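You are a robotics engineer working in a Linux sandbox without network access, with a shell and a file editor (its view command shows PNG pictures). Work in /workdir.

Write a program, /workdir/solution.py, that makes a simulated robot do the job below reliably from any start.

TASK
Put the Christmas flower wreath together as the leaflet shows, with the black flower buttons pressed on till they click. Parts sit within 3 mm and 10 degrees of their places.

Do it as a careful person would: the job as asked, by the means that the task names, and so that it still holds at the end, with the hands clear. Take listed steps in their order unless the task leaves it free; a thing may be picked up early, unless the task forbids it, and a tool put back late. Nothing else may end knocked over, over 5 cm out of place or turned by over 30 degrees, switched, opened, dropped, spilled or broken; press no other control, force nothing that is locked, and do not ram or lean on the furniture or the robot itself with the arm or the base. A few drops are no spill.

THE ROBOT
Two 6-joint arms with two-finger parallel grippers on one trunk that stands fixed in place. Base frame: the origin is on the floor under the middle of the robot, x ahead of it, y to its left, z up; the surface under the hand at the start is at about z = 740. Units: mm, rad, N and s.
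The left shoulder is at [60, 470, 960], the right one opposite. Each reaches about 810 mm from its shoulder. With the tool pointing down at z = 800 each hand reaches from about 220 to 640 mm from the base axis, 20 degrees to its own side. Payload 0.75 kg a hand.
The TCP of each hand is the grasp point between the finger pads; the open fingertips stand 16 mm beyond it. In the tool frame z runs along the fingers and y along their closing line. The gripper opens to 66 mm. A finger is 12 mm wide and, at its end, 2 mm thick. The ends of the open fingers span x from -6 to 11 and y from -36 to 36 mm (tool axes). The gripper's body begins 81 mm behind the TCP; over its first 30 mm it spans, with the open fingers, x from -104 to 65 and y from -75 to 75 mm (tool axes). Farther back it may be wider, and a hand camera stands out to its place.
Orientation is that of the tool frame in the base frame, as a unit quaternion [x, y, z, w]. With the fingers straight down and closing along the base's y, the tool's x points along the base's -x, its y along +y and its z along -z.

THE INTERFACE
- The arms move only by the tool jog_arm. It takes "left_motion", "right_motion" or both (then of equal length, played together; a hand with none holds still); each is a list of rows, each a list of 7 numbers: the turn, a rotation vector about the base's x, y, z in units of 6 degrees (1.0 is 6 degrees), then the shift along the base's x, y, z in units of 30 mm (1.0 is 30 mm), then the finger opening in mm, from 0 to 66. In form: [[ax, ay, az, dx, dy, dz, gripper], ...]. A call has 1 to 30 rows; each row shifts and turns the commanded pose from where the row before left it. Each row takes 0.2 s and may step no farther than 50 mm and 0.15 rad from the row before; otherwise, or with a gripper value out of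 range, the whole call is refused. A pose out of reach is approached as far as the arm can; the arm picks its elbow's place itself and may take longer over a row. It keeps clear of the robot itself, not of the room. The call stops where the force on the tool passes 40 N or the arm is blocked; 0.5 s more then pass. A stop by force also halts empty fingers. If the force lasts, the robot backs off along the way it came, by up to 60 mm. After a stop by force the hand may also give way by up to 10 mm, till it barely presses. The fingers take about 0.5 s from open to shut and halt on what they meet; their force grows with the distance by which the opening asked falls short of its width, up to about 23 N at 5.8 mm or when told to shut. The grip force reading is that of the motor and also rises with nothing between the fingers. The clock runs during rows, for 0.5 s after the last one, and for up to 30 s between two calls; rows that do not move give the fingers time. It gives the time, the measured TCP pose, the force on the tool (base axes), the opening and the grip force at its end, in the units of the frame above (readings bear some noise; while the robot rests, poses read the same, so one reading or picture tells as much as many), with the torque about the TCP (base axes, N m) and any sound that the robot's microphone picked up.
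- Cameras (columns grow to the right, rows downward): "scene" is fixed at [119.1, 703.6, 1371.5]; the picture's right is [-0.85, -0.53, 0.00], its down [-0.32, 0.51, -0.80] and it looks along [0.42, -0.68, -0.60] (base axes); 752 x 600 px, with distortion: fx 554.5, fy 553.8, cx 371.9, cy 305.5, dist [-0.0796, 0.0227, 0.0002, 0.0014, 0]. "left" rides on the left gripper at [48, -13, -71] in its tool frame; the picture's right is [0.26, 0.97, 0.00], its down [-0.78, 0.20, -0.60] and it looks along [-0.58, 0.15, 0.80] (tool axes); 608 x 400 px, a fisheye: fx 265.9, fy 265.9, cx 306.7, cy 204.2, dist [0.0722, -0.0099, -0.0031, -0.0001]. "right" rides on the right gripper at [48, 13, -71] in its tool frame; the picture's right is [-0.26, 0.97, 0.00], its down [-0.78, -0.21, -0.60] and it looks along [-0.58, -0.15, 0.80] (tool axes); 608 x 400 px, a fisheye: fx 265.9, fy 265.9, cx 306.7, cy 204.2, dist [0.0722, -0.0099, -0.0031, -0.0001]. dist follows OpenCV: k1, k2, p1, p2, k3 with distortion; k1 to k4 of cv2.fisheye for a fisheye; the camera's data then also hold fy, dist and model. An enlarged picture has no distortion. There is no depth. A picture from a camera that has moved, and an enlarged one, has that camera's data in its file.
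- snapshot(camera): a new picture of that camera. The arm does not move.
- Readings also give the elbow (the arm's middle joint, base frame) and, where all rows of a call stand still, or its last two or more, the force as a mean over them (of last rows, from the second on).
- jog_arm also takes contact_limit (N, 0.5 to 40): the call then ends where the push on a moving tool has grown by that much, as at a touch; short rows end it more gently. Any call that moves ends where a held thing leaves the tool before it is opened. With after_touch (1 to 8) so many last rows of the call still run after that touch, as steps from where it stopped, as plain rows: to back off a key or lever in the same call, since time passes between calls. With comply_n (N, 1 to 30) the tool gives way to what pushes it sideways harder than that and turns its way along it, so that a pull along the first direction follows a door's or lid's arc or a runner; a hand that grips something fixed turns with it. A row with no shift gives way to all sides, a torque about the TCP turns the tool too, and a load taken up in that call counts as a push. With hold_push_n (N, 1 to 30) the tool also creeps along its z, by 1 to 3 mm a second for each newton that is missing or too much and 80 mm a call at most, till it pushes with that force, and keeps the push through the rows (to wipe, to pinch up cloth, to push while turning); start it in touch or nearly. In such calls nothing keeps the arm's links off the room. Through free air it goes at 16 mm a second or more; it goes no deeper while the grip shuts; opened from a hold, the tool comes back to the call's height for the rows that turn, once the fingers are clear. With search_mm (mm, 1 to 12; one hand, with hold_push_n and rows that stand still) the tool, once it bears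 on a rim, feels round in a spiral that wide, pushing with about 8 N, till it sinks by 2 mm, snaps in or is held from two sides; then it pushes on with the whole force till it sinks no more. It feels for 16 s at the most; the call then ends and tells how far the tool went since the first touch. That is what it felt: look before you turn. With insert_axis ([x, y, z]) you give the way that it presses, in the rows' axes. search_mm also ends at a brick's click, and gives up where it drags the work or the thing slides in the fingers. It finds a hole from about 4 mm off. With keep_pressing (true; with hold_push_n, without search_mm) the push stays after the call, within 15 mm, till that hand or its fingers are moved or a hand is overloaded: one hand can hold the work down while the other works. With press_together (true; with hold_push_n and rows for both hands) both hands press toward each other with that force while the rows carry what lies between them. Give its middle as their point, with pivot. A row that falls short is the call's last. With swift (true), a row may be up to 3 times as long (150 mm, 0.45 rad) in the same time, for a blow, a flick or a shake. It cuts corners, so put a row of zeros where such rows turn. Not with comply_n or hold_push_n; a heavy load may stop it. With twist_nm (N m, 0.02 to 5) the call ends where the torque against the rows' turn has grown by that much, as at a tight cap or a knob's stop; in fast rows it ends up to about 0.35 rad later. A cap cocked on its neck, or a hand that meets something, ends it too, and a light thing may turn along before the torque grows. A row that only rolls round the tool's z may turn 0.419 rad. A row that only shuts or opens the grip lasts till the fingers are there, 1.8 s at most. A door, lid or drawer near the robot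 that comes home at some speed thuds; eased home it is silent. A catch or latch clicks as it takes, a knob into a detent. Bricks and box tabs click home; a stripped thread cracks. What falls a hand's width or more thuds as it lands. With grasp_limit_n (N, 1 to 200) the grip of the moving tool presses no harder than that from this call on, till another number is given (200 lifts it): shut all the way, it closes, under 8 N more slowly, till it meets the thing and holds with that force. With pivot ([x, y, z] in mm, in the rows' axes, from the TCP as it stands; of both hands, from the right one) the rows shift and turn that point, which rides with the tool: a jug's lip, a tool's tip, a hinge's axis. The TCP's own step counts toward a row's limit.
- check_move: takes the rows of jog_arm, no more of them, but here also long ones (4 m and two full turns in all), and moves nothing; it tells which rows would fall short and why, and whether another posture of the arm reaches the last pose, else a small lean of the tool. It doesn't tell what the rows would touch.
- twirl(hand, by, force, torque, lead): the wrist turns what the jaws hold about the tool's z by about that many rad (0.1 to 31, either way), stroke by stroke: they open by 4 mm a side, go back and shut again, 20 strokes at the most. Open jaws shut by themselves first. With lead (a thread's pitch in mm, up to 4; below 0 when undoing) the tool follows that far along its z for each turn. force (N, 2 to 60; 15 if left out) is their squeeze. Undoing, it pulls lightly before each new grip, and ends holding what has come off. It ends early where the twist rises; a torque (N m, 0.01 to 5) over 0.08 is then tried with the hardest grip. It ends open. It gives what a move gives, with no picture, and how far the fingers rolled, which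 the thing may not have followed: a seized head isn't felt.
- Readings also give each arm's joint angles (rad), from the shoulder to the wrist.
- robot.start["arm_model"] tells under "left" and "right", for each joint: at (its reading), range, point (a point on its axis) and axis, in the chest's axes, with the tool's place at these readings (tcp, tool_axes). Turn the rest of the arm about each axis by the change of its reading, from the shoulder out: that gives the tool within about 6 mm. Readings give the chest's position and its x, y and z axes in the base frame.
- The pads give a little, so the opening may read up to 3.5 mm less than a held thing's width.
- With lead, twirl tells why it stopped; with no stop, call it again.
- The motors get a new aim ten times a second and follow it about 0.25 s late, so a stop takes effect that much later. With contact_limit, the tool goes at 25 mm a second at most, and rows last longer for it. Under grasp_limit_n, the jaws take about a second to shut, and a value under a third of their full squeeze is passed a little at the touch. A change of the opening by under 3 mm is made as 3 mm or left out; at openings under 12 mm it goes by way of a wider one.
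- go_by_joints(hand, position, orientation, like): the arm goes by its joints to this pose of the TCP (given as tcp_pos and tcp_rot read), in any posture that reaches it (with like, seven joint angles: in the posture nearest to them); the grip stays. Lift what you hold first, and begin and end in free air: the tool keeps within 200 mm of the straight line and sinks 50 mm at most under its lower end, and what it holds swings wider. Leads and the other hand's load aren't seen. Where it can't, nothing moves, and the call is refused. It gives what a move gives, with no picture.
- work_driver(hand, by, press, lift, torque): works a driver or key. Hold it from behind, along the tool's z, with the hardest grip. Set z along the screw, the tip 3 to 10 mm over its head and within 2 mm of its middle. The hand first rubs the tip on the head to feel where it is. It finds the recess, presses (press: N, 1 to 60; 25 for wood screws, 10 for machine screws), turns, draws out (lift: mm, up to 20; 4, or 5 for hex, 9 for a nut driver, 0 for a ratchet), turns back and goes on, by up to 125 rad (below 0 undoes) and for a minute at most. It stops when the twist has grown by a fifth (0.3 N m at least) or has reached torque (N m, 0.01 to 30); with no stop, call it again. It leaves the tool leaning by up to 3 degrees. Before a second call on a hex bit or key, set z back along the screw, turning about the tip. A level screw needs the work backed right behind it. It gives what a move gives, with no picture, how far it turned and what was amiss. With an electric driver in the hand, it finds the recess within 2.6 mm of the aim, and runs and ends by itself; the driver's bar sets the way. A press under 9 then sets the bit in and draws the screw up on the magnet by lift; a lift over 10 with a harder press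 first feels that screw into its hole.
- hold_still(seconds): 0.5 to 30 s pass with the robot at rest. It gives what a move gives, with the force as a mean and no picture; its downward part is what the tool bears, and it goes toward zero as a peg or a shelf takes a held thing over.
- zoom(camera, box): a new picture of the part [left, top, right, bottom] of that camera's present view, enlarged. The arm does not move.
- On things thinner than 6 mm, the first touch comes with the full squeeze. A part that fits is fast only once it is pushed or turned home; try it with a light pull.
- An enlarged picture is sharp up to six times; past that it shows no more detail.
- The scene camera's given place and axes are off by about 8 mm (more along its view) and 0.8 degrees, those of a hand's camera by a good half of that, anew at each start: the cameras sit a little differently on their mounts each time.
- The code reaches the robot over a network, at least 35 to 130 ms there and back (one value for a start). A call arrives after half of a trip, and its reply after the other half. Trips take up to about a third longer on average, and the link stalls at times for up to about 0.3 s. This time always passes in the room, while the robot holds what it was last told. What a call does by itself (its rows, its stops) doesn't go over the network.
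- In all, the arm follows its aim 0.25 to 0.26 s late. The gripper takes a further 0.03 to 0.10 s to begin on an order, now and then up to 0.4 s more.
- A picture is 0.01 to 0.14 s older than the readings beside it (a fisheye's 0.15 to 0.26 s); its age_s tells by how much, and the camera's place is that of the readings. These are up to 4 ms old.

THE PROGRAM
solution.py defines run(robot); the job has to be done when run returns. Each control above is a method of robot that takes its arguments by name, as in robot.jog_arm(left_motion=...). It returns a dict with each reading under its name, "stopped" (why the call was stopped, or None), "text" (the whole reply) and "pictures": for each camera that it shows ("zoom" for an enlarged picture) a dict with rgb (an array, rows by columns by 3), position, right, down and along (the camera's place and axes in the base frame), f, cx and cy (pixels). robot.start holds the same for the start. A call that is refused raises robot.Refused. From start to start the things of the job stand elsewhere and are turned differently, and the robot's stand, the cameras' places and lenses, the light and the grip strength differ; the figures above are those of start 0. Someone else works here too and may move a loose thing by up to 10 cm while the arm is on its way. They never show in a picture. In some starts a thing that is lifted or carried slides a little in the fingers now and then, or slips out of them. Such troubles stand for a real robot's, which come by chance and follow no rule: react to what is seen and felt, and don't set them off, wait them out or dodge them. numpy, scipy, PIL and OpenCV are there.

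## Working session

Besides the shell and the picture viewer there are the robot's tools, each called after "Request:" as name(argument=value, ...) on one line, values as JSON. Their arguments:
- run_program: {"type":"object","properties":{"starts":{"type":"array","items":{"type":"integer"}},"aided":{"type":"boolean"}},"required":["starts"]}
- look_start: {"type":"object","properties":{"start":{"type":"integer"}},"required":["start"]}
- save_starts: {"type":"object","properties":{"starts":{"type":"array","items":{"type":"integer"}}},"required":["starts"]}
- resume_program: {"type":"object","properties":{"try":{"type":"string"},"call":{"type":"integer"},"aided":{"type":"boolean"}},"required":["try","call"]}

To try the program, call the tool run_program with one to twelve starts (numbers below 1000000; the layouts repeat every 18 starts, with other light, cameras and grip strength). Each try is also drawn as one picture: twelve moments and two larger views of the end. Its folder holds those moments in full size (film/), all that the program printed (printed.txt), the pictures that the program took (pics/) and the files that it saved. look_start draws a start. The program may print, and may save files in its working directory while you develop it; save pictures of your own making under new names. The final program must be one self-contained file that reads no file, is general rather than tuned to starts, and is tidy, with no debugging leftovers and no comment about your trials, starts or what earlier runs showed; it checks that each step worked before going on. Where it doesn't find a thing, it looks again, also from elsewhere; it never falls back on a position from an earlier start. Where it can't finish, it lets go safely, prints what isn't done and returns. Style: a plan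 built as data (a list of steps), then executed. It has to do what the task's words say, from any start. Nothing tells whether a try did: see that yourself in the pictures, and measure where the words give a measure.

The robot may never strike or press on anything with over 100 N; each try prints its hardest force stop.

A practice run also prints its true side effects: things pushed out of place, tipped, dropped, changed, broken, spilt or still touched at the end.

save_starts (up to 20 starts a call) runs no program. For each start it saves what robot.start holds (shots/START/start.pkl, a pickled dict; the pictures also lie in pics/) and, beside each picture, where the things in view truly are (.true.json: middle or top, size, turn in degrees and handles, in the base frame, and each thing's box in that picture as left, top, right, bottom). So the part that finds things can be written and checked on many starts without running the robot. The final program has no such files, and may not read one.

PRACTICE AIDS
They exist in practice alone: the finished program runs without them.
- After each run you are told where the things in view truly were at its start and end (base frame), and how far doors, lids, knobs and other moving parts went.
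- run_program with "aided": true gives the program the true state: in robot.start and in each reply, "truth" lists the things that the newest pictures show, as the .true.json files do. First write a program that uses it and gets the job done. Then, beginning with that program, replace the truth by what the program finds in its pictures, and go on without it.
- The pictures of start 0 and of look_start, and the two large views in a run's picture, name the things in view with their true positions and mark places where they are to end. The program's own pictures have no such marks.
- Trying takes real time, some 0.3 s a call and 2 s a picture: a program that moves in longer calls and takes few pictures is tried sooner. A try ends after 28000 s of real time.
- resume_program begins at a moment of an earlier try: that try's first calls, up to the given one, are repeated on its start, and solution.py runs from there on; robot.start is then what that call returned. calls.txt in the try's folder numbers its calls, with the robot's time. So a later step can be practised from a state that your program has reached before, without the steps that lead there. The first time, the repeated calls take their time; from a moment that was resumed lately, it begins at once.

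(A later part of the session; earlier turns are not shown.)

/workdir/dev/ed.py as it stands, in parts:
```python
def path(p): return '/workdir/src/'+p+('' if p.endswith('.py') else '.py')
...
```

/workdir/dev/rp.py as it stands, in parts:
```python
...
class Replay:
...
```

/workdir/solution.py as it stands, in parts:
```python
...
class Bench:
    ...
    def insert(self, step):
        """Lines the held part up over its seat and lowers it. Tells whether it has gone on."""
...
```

View /workdir/pics/a.png

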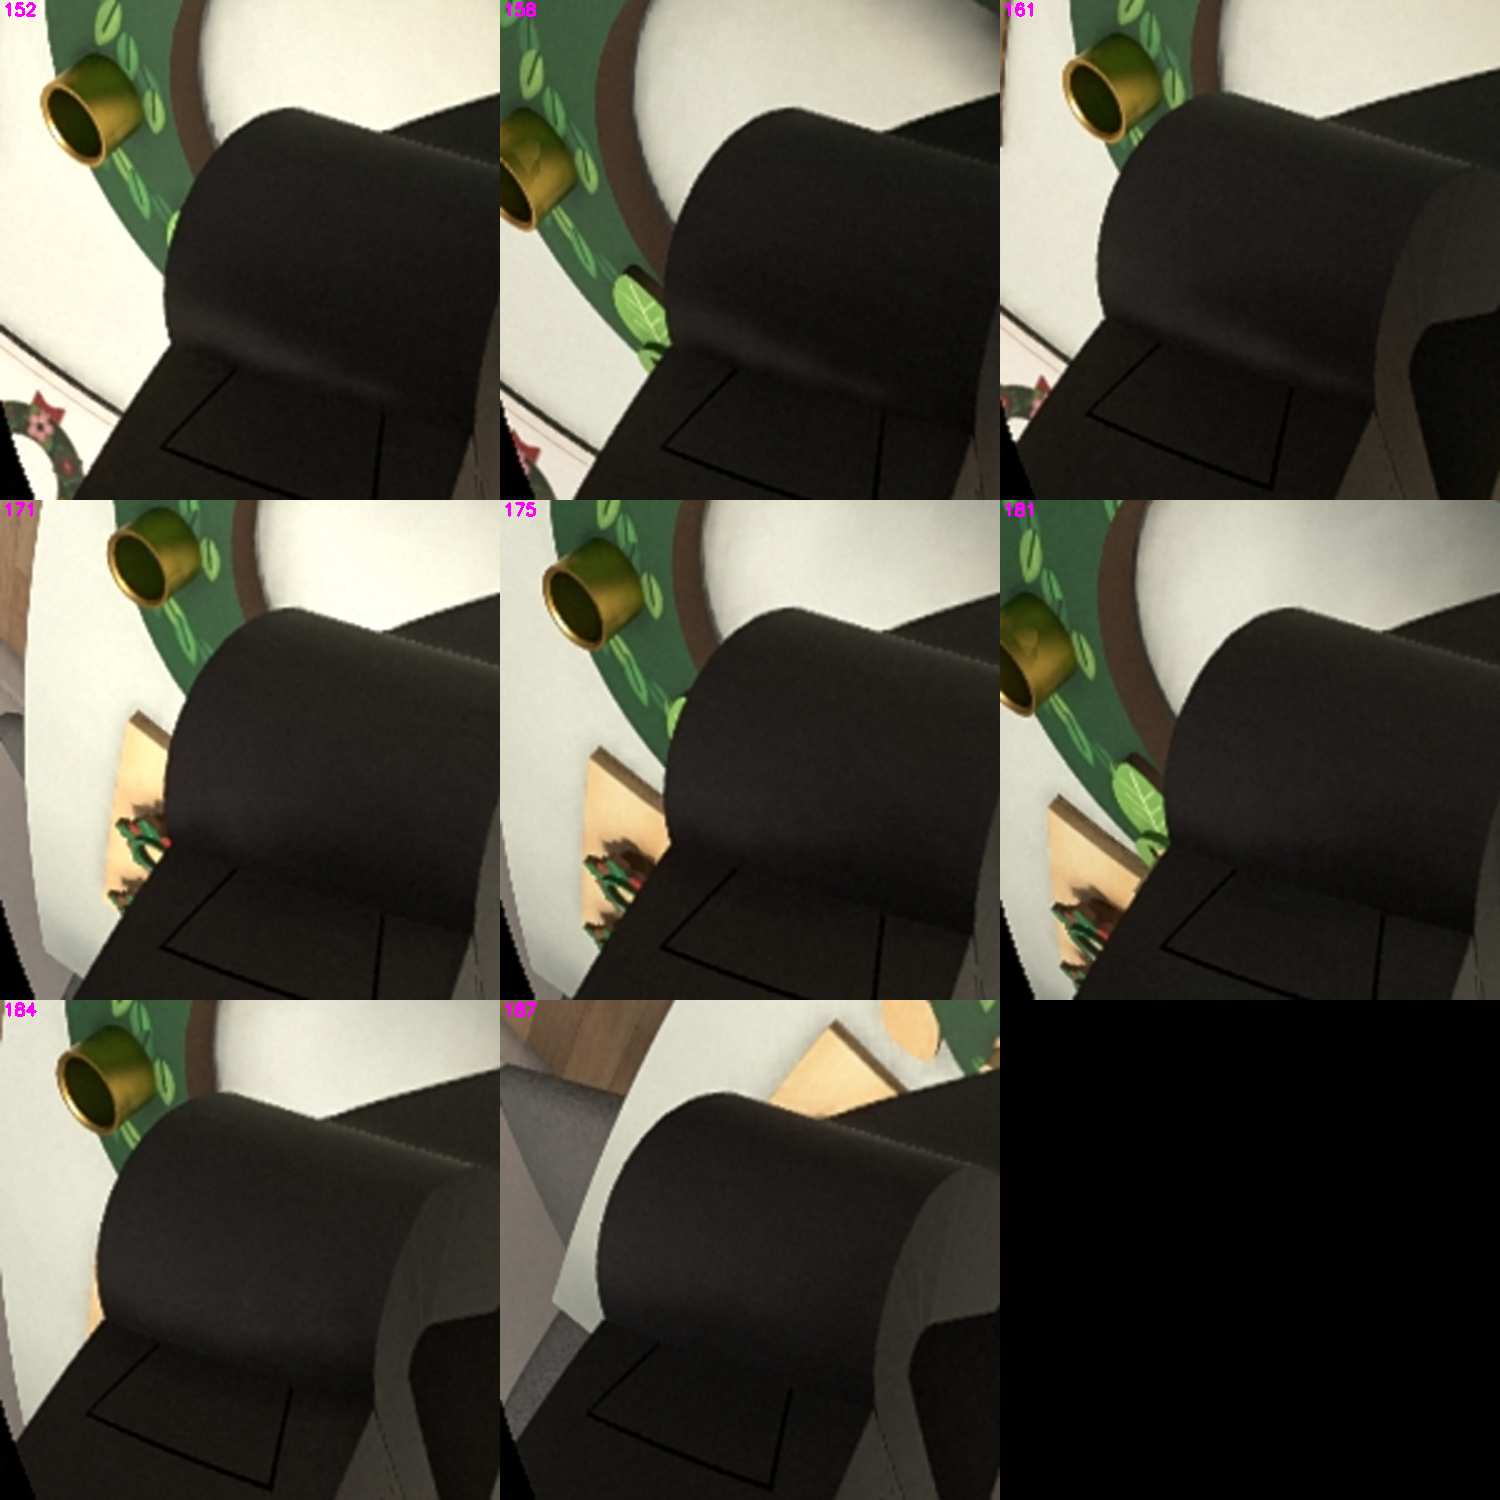

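```bash
cd /workdir; cp solution.py dev/solution_032.py; python3 - <<'E'
import sys; sys.path.insert(0,'/workdir/dev')
from rp import *
r=Replay('032_start115')
calls=[(n,{k:np.array(v).tolist() if not isinstance(v,str) else v for k,v in kw.items()}) for n,kw,rep in r.log[181:187] if n!='snapshot']
open('solution.py','w').write('''
CALLS=%r
def show(tag,rep):
    print(tag,rep.get('time_s'),rep.get('left_tcp_pos'))
    for t in rep.get('truth',[]):
        if 'lea' in str(t.get('name')) or 'ring' in str(t.get('name')) or 'wreath' in str(t.get('name')): print('   ',{k:v for k,v in t.items() if k not in ('box','size','handles')})
def run(robot):
    show('start',robot.snapshot(camera='scene'))
    robot.hold_still(seconds=8)
    show('waited',robot.snapshot(camera='scene'))
    for n,kw in CALLS:
        rep=getattr(robot,n)(**kw); print(rep['text'][-200:])
        show(n,robot.snapshot(camera='scene'))
'''%calls)
E
cat src/10_head.py src/50_arm.py
```

```text
"""Puts the Christmas flower wreath together.

Everything is measured with the hand cameras, by fitting edge models of the ring and the parts.
The ring is slid and turned on the table so that each peg or cup comes within reach of the arm
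that has its part. Units are mm and rad. A hand's frame lies between its fingertips, with z up
along the fingers, y along their closing line and x away from the camera.
"""
import copy
import re
from dataclasses import dataclass
from itertools import product
from typing import Callable

import cv2
import numpy as np
from numpy import pi, radians
from numpy.linalg import norm
from scipy import ndimage
from scipy.spatial.transform import Rotation

TABLE, BOARD, STAND = 740.0, 748.0, 756.0      # heights at which parts rest
UP = np.array([0.0, 0.0, 1.0])


class Trouble(Exception):
    """A step did not go as meant."""


# ---------------------------------------------------------------- poses

def rot(vector):
    return cv2.Rodrigues(np.array(vector, float))[0]


def rotvec(matrix):
    return Rotation.from_matrix(matrix).as_rotvec()


def frame(axes, origin):
    T = np.eye(4)
    T[:3, :3], T[:3, 3] = axes, origin
    return T


def pose(x=0.0, y=0.0, z=0.0, yaw=0.0, pitch=0.0):
    return frame(rot(UP * yaw) @ rot([0, pitch, 0]), (x, y, z))


def inv(T):
    return frame(T[:3, :3].T, -T[:3, :3].T @ T[:3, 3])


def apply(T, points):
    return np.asarray(points) @ T[:3, :3].T + T[:3, 3]


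def raised(T, height):
    return pose(z=height) @ T


def offset(T, origin):
    """Shift and turn, in base axes, that lead from the pose origin to T."""
    return np.r_[T[:3, 3] - origin[:3, 3], rotvec(T[:3, :3] @ origin[:3, :3].T)]


def moved(T, step):
    return frame(rot(step[3:]) @ T[:3, :3], T[:3, 3] + step[:3])


def lean(T):
    """The level rotation vector that takes the vertical to the z axis of T."""
    axis = np.cross(UP, T[:3, 2])
    return axis * np.arctan2(norm(axis), T[2, 2]) / (norm(axis) + 1e-12)


def heading(T):
    axes = rot(-lean(T)) @ T[:3, :3]
    return np.arctan2(axes[1, 0], axes[0, 0])


def upright(T):
    return pose(*T[:3, 3], heading(T))


def wrap(angle, period=2 * pi):
    return (angle + period / 2) % period - period / 2


def unit(angle):
    return np.stack([np.cos(angle), np.sin(angle)], -1)


def apart(A, B):
    """Distance of two poses, seen from above."""
    return norm(A[:2, 3] - B[:2, 3])


# ---------------------------------------------------------------- the arms

TIPS = frame(np.diag([-1.0, 1.0, -1.0]), (4.5, 0, 16))      # the hand's frame in the tool's
WRIST = np.array([4.5, 0, 216.0])                           # the wrist's middle in the hand's frame
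FINE_REACH, FULL_REACH, ARM_LENGTH = 576.0, 588.0, 606.0    # from the shoulder to the wrist
FARTHEST = 720.0                                            # from the shoulder to a part, with a leaning hand
ROLL_LIMIT = radians(155)
OPEN, SHUT = 66.0, 0.0
RUN_UP = np.array([0, 0, 28, 0.03, 0.010, 0])               # outward, sideways, up, and the turns about these
MOST_MISS = np.array([6, 6, 6, 0.04, 0.04, 0.04])


class Level:
    """Learns, over the postures of an arm, how far the hand's read tilt and height are off."""

    def __init__(self):
        self.postures, self.errors, self.noise = np.zeros((0, 12)), np.zeros((0, 3)), np.zeros(0)
        self.weights = self.errors

    @staticmethod
    def posture(T):
        return np.r_[T[:3, 3] / 250, T[:3, :2].ravel() / 3, T[:3, 2] / 0.7]

    def likeness(self, postures):
        distance = ((postures[:, None] - self.postures) ** 2).sum(2)
        return 0.06 ** 2 + 0.015 ** 2 * np.exp(-distance / 2) + 0.004 ** 2 * np.exp(-distance * 8)

    def learn(self, T, error, noise):
        self.postures = np.r_[self.postures[-199:], [self.posture(T)]]
        self.errors, self.noise = np.r_[self.errors[-199:], [error]], np.r_[self.noise[-199:], noise]
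        self.weights = np.linalg.solve(self.likeness(self.postures) + np.diag(self.noise ** 2), self.errors)

    def error(self, T):
        return self.likeness(self.posture(T)[None])[0] @ self.weights


class Arm:
    """One arm with its camera. Poses are those of the hand's frame, with the level set right."""

    JOINTS = [0, 1, 3, 4, 5, 6]

    def __init__(self, robot, side):
        self.robot, self.side = robot, side
        start = robot.start
        model = start["arm_model"][side]
        chest = frame(np.transpose(start["chest axes"]), start["chest position"])
        axes = np.array(model["axis"])[self.JOINTS] @ chest[:3, :3].T
        self.axes = axes / norm(axes, axis=1)[:, None]
        self.pivots = apply(chest, np.array(model["point"])[self.JOINTS])
        self.zero = np.array(model["at"])[self.JOINTS]
        tool = frame(Rotation.from_matrix(np.transpose(model["tool_axes"])).as_matrix(), model["tcp"])
        self.home = chest @ tool @ TIPS
        self.shoulder = np.r_[self.pivots[0, :2], self.pivots[1, 2]]
        self.level, self.twist, self.sounds = Level(), 0.0, []
        self.take(start)
        self.aim = self.reading
        self.sides, self.miss = np.zeros(6), np.zeros(6)
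        self.opening = OPEN
        self.lens = self.mount = None

    def take(self, reply):
        self.reply = reply
        turn = Rotation.from_quat(reply[self.side + "_tcp_rot"]).as_matrix()
        self.reading = frame(turn, reply[self.side + "_tcp_pos"]) @ TIPS
        self.joints = self.solve(self.reading, np.array(reply[self.side + "_joint angles"])[self.JOINTS])
        self.gap = reply[self.side + "_finger_gap"]
        self.sounds += re.findall("snap|click|pop", str(reply.get("heard")))
        if reply.get("heard"): note('HEARD',reply["heard"])  #DEV

    # Kinematics

    def forward(self, joints):
        """The hand's pose and its change with each joint."""
        T, axes, pivots = np.eye(4), [], []
        for axis, pivot, angle in zip(self.axes, self.pivots, joints - self.zero):
            axes.append(T[:3, :3] @ axis)
            pivots.append(apply(T, pivot))
            R = rot(axis * angle)
            T = T @ frame(R, pivot - R @ pivot)
        T = T @ self.home
        return T, np.c_[np.cross(axes, T[:3, 3] - pivots), axes].T

    def solve(self, goal, joints):
        for _ in range(30):
            T, J = self.forward(joints)
            step = np.linalg.lstsq(J, offset(goal, T), rcond=1e-7)[0]
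            joints = joints + step / max(1, abs(step).max() / 0.3)
            if abs(step).max() < 1e-4:
                break
        return joints

    def bearing(self, place):
        return np.arctan2(place[..., 1] - self.shoulder[1], place[..., 0] - self.shoulder[0])

    def roll(self, T):
        return wrap(heading(T) - self.bearing(T[:3, 3]))

    def stretch(self, T):
        return norm(apply(self.as_read(T), WRIST) - self.shoulder)

    def bend(self, T):
        """How far the hand is bent down from the line of the forearm."""
        wrist = apply(T, WRIST) - self.shoulder
        radius = norm(wrist[:2])
        forearm = np.arctan2(wrist[2], radius) - np.arccos(min(norm(wrist) / ARM_LENGTH, 1))
        return forearm - np.arctan2(-T[2, 2], -T[:2, 2] @ wrist[:2] / radius)

    def reaches(self, T, limit=FULL_REACH):
        return (230 < self.stretch(T) < limit and 0.25 < self.bend(T) < 2.1
                and abs(self.roll(T)) < ROLL_LIMIT - 1.5 * norm(lean(T)))

    def correction(self, reading):
        tilt_x, tilt_y, height = self.level.error(reading)
        tilt = rot(UP * self.bearing(reading[:3, 3])) @ (tilt_x, tilt_y, 0)
        return np.r_[UP * height, rotvec(rot(UP * self.twist) @ rot(tilt))]

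    def as_read(self, T):
        return moved(T, -self.correction(moved(T, -self.correction(T))))

    @property
    def pose(self):
        return moved(self.reading, self.correction(self.reading))

    # Moving

    def sweep(self, start, goal, pace):
        """Poses from start to goal, in steps of pace mm, swinging about the shoulder."""
        def polar(T):
            return np.r_[norm(T[:2, 3] - self.shoulder[:2]), self.bearing(T[:3, 3]), T[2, 3],
                         self.roll(T), lean(T)]
        a, b = polar(start), polar(goal)
        turn = norm(np.r_[b[1] - a[1] + b[3] - a[3], b[4:] - a[4:]])
        count = int(max(norm(goal[:3, 3] - start[:3, 3]) / pace, turn / min(0.12, pace / 100))) + 1
        return [frame(rot(p[4:]) @ rot(UP * (p[1] + p[3])), np.r_[self.shoulder[:2] + p[0] * unit(p[1]), p[2]])
                for p in np.linspace(a, b, count + 1)[1:]]

    def lead(self, joints):
        """How far each joint's aim has to lie beyond the joint, against its sag and friction."""
        sag = np.array([-1, max(-15.5 - 24 * joints[1], -29), -6, 0, 0, 0])
        friction = np.array([2.8, 14.7 + 9.5 * joints[1], 6.5, 2.7, 3.3, 3])
        return (sag + self.sides * friction) / 1000

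    def jog(self, aims, rest=0, **options):
        """Sends aims, then rest still rows. Tells whether they all ran."""
        rows = []
        for aim in aims:
            step = offset(aim @ inv(TIPS), self.aim @ inv(TIPS))
            parts = int(max(norm(step[:3]) / 48, norm(step[3:]) / 0.145)) + 1
            rows += [np.r_[step[3:] / radians(6), step[:3] / 30] / parts] * parts
            self.aim = aim
        rows = [[*map(float, row), float(self.opening)] for row in rows + [np.zeros(6)] * rest]
        for first in range(0, len(rows), 30):
            self.take(self.robot.jog_arm(**{self.side + "_motion": rows[first:first + 30]}, **options))
            if self.reply["stopped"] or any("out of reach" in key for key in self.reply):
                self.lose_aim()
                return False
        return True

    def lose_aim(self):
        self.sides = np.zeros(6)
        self.aim = self.forward(self.joints + self.lead(self.joints))[0]

    def renew_aim(self):
        """In free air: sends the aim as an absolute pose, since rows and stops let it drift."""
        tool = self.aim @ inv(TIPS)
        try:
            self.take(self.robot.go_by_joints(
                hand=self.side, position=tool[:3, 3].tolist(), like=list(self.reply[self.side + "_joint angles"]),
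                orientation=Rotation.from_matrix(tool[:3, :3]).as_quat().tolist()))
        except self.robot.Refused:
            return
        if self.reply["stopped"]:
            self.lose_aim()

    def trace(self, readings):
        """Drives the hand through read poses, one a row, leading each joint the way it turns."""
        aims, last = [], self.joints
        for T in readings:
            joints = self.solve(T, last)
            self.sides = np.where(abs(joints - last) > 3e-4, np.sign(joints - last), self.sides)
            aims.append(self.forward(joints + self.lead(joints))[0])
            last = joints
        return self.jog(aims, rest=1)

    def move(self, *goals, pace=25):
        stops = [self.reading, *map(self.as_read, goals)]
        return self.trace([T for a, b in zip(stops, stops[1:]) for T in self.sweep(a, b, pace)])

    def land(self, goal, tolerance, point=(0, 0, 0)):
        """Comes straight down on a pose until a point of the hand is within the tolerance.

        The joints stick and jump on small corrections, so each try is a new, eased descent in
        which the hand also rights itself and all joints keep sliding.
        """
        at = pose(*point)
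        wanted = self.as_read(goal) @ at
        radial = np.kron(np.eye(2), rot(UP * self.bearing(wanted[:3, 3])))
        for attempt in range(5):
            aim = moved(wanted, -radial @ self.miss)
            descent = [moved(aim, radial @ RUN_UP * k) @ inv(at) for k in (1, 1, 0.72, 0.46, 0.25, 0.1, 0.02, 0)]
            free = self.trace(self.sweep(self.reading, descent[0], 20) + descent[1:])
            error = offset(self.reading @ at, wanted)
            note('land',(radial.T@error)*[1,1,1,1e3,1e3,1e3],self.miss*[1,1,1,1e3,1e3,1e3])  #DEV
            if not free or (attempt and error[2] > 5.5):
                raise Trouble("the hand was stopped on its way down")
            self.miss += 0.4 * radial.T @ np.clip(error, -MOST_MISS, MOST_MISS)
            self.miss = np.clip(self.miss, -MOST_MISS, MOST_MISS)
            if norm(error[:2]) < tolerance and abs(error[2]) < 0.5 + tolerance and norm(error[3:]) < 0.025:
                return

    def sink(self, depth, first, step):
        """Goes on straight down, in steps, until it has gone that deep or the hand stays behind."""
        aim, top = self.aim, self.reading[2, 3]
        for sunk in np.linspace(min(first, depth), depth, max(int((depth - first) / step) + 2, 1)):
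            free = self.jog([raised(aim, -z) for z in np.linspace(aim[2, 3] - self.aim[2, 3], sunk, 4)[1:]], rest=1)
            note('sink',sunk,self.reading[2,3]-top+sunk)  #DEV
            if not free or self.reading[2, 3] > top - sunk + 4:
                return

    def push(self, depth):
        """Lowers the aim, which presses on what the hand bears on. Gives the force read upward."""
        self.jog([raised(self.aim, -depth)], rest=1)
        return self.reply[self.side + "_wrist_force"][2]

    def grip(self, opening):
        self.opening = opening
        self.jog([], rest=3)

    # Looking

    def look(self, at=None, radius=None):
        """A new picture: the whole view, or that around a point enlarged."""
        if at is None:
            picture = self.robot.snapshot(camera=self.side)["pictures"][self.side]
        else:
            self.lens.T = self.pose @ self.mount
            half = np.clip(self.lens.f * radius / norm(at - self.lens.T[:3, 3]), 35, 170)
            size = np.array(self.lens.mask.shape[::-1])
            middle = np.clip(self.lens.project(np.asarray(at)), half, size - half)
            box = np.r_[middle - half, middle + half].tolist()
            picture = self.robot.zoom(camera=self.side, box=box)["pictures"]["zoom"]
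        return View(picture, self.pose @ self.mount).without(finger_bodies(self.gap), self.pose)

    def calibrate(self):
        """Finds where the camera sits on the hand, from the open fingers in its picture."""
        self.grip(OPEN)
        picture = self.robot.snapshot(camera=self.side)["pictures"][self.side]
        axes = Rotation.from_matrix(np.c_[picture["right"], picture["down"], picture["along"]])
        self.lens = View(picture, inv(self.reading) @ frame(axes.as_matrix(), picture["position"]))
        found = best(fit(lambda eye: finger_edges(self.gap, eye), pose(x, y), self.lens, (4, 3, 2) + FINE,
                         (8, 8, 8, 0.008, 0.008, 0.008)) for x in (-6, 0, 6) for y in (-4, 4))
        self.mount = inv(found.T) @ self.lens.T
        return found.quality

    def learn_level(self, found, height, view):
        """Learns from a thing that lies level at a known height; gives its pose anew."""
        before, tilt = self.pose, -lean(found.T)
        level = moved(before, np.r_[0, 0, 0, tilt]) @ inv(before) @ found.T
        error = self.level.error(self.reading) + np.r_[
            (rot(-UP * (self.bearing(before[:3, 3]) + self.twist)) @ tilt)[:2], height - level[2, 3]]
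        self.level.learn(self.reading, error, 0.002 + max(found.doubt[3:5]))
        change = self.pose @ inv(before)
        view.T = change @ view.T
        return change @ found.T

    def learn_twist(self, sightings):
        """Learns how far the read heading is off, from (hand, ring) places of a ring at rest."""
        hands, rings = (np.array(sightings) @ (1, 1j)).T
        arms, scatter = rings - hands - np.mean(rings - hands), rings - rings.mean()
        twist = -(scatter * arms.conj()).imag.sum() / ((abs(arms) ** 2).sum() + 50 ** 2)
        note('twist',np.degrees(self.twist),np.degrees(twist),abs(scatter + 1j * twist * arms))  #DEV
        if abs(scatter + 1j * twist * arms).max() < 8:
            self.twist += twist

    def vantage(self, place, distance):
        """A hand pose from which the camera looks at a place as steeply as the arm allows."""
        yaw = self.bearing(place)
        for slant in radians(np.arange(0, 60, 5)):
            T = pose(yaw=yaw, pitch=radians(17) - slant)
            eye = place + distance * np.r_[-np.sin(slant) * unit(yaw), np.cos(slant)]
            T[:3, 3] = eye - T[:3, :3] @ (-43.5, 0, 87)
            if self.stretch(T) < FINE_REACH:
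                return T
        return self.vantage(place - np.r_[40 * unit(yaw), 0], distance)


def hand_points(opening):
    """Points on the fingers, the camera and the underside of the gripper's body."""
    fingers = [finger_point(opening, side, far, outer, height) for side in (1, -1) for far in (0, 1)
               for outer in (0, 1) for height in (0, 6, 14, 25, 40, 55, 70)]
    knuckles = [(-23, side * (opening / 2 + y), 58) for side in (1, -1) for y in (7, 17, 28)]
    camera = [(x, y, 74) for x in (-66, -50, -34) for y in range(-32, 33, 16)]
    body = [(x, y, 95) for x in range(-60, 109, 21) for y in range(-75, 76, 25)]
    return np.vstack([fingers, knuckles, camera, body])


def clearance(points, posts):
    """The least distance from points to upright cylinders (x, y, radius, top)."""
    posts = np.reshape(posts, (-1, 4))
    beside = norm(points[:, None, :2] - posts[:, :2], axis=2) - posts[:, 2]
    return np.maximum(beside, points[:, 2:] - posts[:, 3]).min(initial=100)
```

Request:
resume_program(try="032_start115", call=181, aided=true)

```text
start 115: the program ran to its end; ended at 268 s after 11 calls; force stops 0; side effects: none; picture: runs/033_start115/film.png
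truly, at the start (base frame, mm): wreath ring middle [479.0, 57.0, 759.0], turned 16.0 degrees; wooden leaf pair middle [412.0, 479.0, 760.0], turned 178.0 degrees; pink wooden flower middle [580.0, 411.0, 760.0], turned 88.0 degrees; holly collar middle [391.0, -186.0, 761.0], turned 120.0 degrees; red battery candle middle [566.0, -151.0, 794.0], turned 90.0 degrees; wooden leaf pair middle [410.0, 415.0, 760.0], turned 178.0 degrees; orange wooden flower middle [505.0, 477.0, 760.0], turned 113.0 degrees; holly collar middle [392.0, -286.0, 761.0], turned 120.0 degrees; red battery candle middle [566.0, -207.0, 794.0], turned 90.0 degrees; wooden leaf pair middle [407.0, 351.0, 760.0], turned 178.0 degrees; teal wooden flower middle [500.0, 349.0, 760.0], turned 138.0 degrees; holly collar middle [481.0, -185.0, 761.0], turned 120.0 degrees; red battery candle middle [566.0, -263.0, 794.0], turned 90.0 degrees; wooden leaf pair middle [405.0, 287.0, 760.0], turned 178.0 degrees; yellow wooden flower middle [573.0, 282.0, 760.0], turned 163.0 degrees; holly collar middle [482.0, -285.0, 761.0], turned 120.0 degrees
truly, at the end (base frame, mm): wreath ring middle [442.0, 47.0, 759.0], turned 162.0 degrees; wooden leaf pair middle [531.0, 7.0, 758.0], turned -148.0 degrees; pink wooden flower middle [580.0, 411.0, 760.0], turned 88.0 degrees; holly collar middle [391.0, -186.0, 761.0], turned 120.0 degrees; red battery candle middle [566.0, -151.0, 794.0], turned 90.0 degrees; wooden leaf pair middle [409.0, -55.0, 758.0], turned -59.0 degrees; orange wooden flower middle [505.0, 477.0, 760.0], turned 113.0 degrees; holly collar middle [392.0, -286.0, 761.0], turned 120.0 degrees; wooden leaf pair middle [346.0, 67.0, 758.0], turned -148.0 degrees; teal wooden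 flower middle [500.0, 349.0, 760.0], turned 138.0 degrees; holly collar middle [481.0, -185.0, 761.0], turned 120.0 degrees; red battery candle middle [566.0, -263.0, 794.0], turned 90.0 degrees; wooden leaf pair middle [469.0, 129.0, 758.0], turned 123.0 degrees; yellow wooden flower middle [573.0, 282.0, 760.0], turned 163.0 degrees; holly collar middle [482.0, -285.0, 761.0], turned 120.0 degrees; red battery candle middle [567.0, -319.0, 794.0], turned 90.0 degrees
0, 'tilt': 0, 'foot_top_z': [754.0, 762.0]}
6]
right_elbow: [6.0, -471.0, 1261.1]
left joints allow a turn about the tool's z of: [2.618, -3.316]
chest position: [0.2, -0.0, 959.9]
chest axes: [[1.0, 0.0, 0.0], [0.0, 1.0, 0.0], [0.0, 0.0, 1.0]]
jog_arm None None
    {'name': 'wreath ring', 'centre': [442.0, 47.0, 759.0], 'yaw': 162.0, 'tilt': 0, 'foot_top_z': [740.0, 777.0]}
    {'name': 'wooden leaf pair', 'centre': [531.0, 7.0, 758.0], 'yaw': -148.0, 'tilt': 0, 'foot_top_z': [754.0, 762.0]}
    {'name': 'wooden leaf pair', 'centre': [409.0, -55.0, 758.0], 'yaw': -59.0, 'tilt': 0, 'foot_top_z': [754.0, 762.0]}
    {'name': 'wooden leaf pair', 'centre': [346.0, 67.0, 758.0], 'yaw': -148.0, 'tilt': 0, 'foot_top_z': [754.0, 762.0]}
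    {'name': 'wooden leaf pair', 'centre': [469.0, 129.0, 758.0], 'yaw': 123.0, 'tilt': 0, 'foot_top_z': [754.0, 762.0]}
6]
right_elbow: [6.0, -471.0, 1261.1]
left joints allow a turn about the tool's z of: [2.967, -3.142]
chest position: [0.2, -0.0, 959.9]
chest axes: [[1.0, 0.0, 0.0], [0.0, 1.0, 0.0], [0.0, 0.0, 1.0]]
jog_arm None None
    {'name': 'wreath ring', 'centre': [442.0, 47.0, 759.0], 'yaw': 162.0, 'tilt': 0, 'foot_top_z': [740.0, 777.0]}
    {'name': 'wooden leaf pair', 'centre': [531.0, 7.0, 758.0], 'yaw': -148.0, 'tilt': 0, 'foot_top_z': [754.0, 762.0]}
    {'name': 'wooden leaf pair', 'centre': [409.0, -55.0, 758.0], 'yaw': -59.0, 'tilt': 0, 'foot_top_z': [754.0, 762.0]}
    {'name': 'wooden leaf pair', 'centre': [346.0, 67.0, 758.0], 'yaw': -148.0, 'tilt': 0, 'foot_top_z': [754.0, 762.0]}
    {'name': 'wooden leaf pair', 'centre': [469.0, 129.0, 758.0], 'yaw': 123.0, 'tilt': 0, 'foot_top_z': [754.0, 762.0]}
ht_joint angles: [0.009, -0.374, 0.0, 2.154, -0.012, 1.351, 0.016]
right_elbow: [6.0, -471.0, 1261.1]
chest position: [0.2, -0.0, 959.9]
chest axes: [[1.0, 0.0, 0.0], [0.0, 1.0, 0.0], [0.0, 0.0, 1.0]]
go_by_joints None None
    {'name': 'wreath ring', 'centre': [442.0, 47.0, 759.0], 'yaw': 162.0, 'tilt': 0, 'foot_top_z': [740.0, 777.0]}
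    {'name': 'wooden leaf pair', 'centre': [531.0, 7.0, 758.0], 'yaw': -148.0, 'tilt': 0, 'foot_top_z': [754.0, 762.0]}
    {'name': 'wooden leaf pair', 'centre': [409.0, -55.0, 758.0], 'yaw': -59.0, 'tilt': 0, 'foot_top_z': [754.0, 762.0]}
    {'name': 'wooden leaf pair', 'centre': [346.0, 67.0, 758.0], 'yaw': -148.0, 'tilt': 0, 'foot_top_z': [754.0, 762.0]}
    {'name': 'wooden leaf pair', 'centre': [469.0, 129.0, 758.0], 'yaw': 123.0, 'tilt': 0, 'foot_top_z': [754.0, 762.0]}
```

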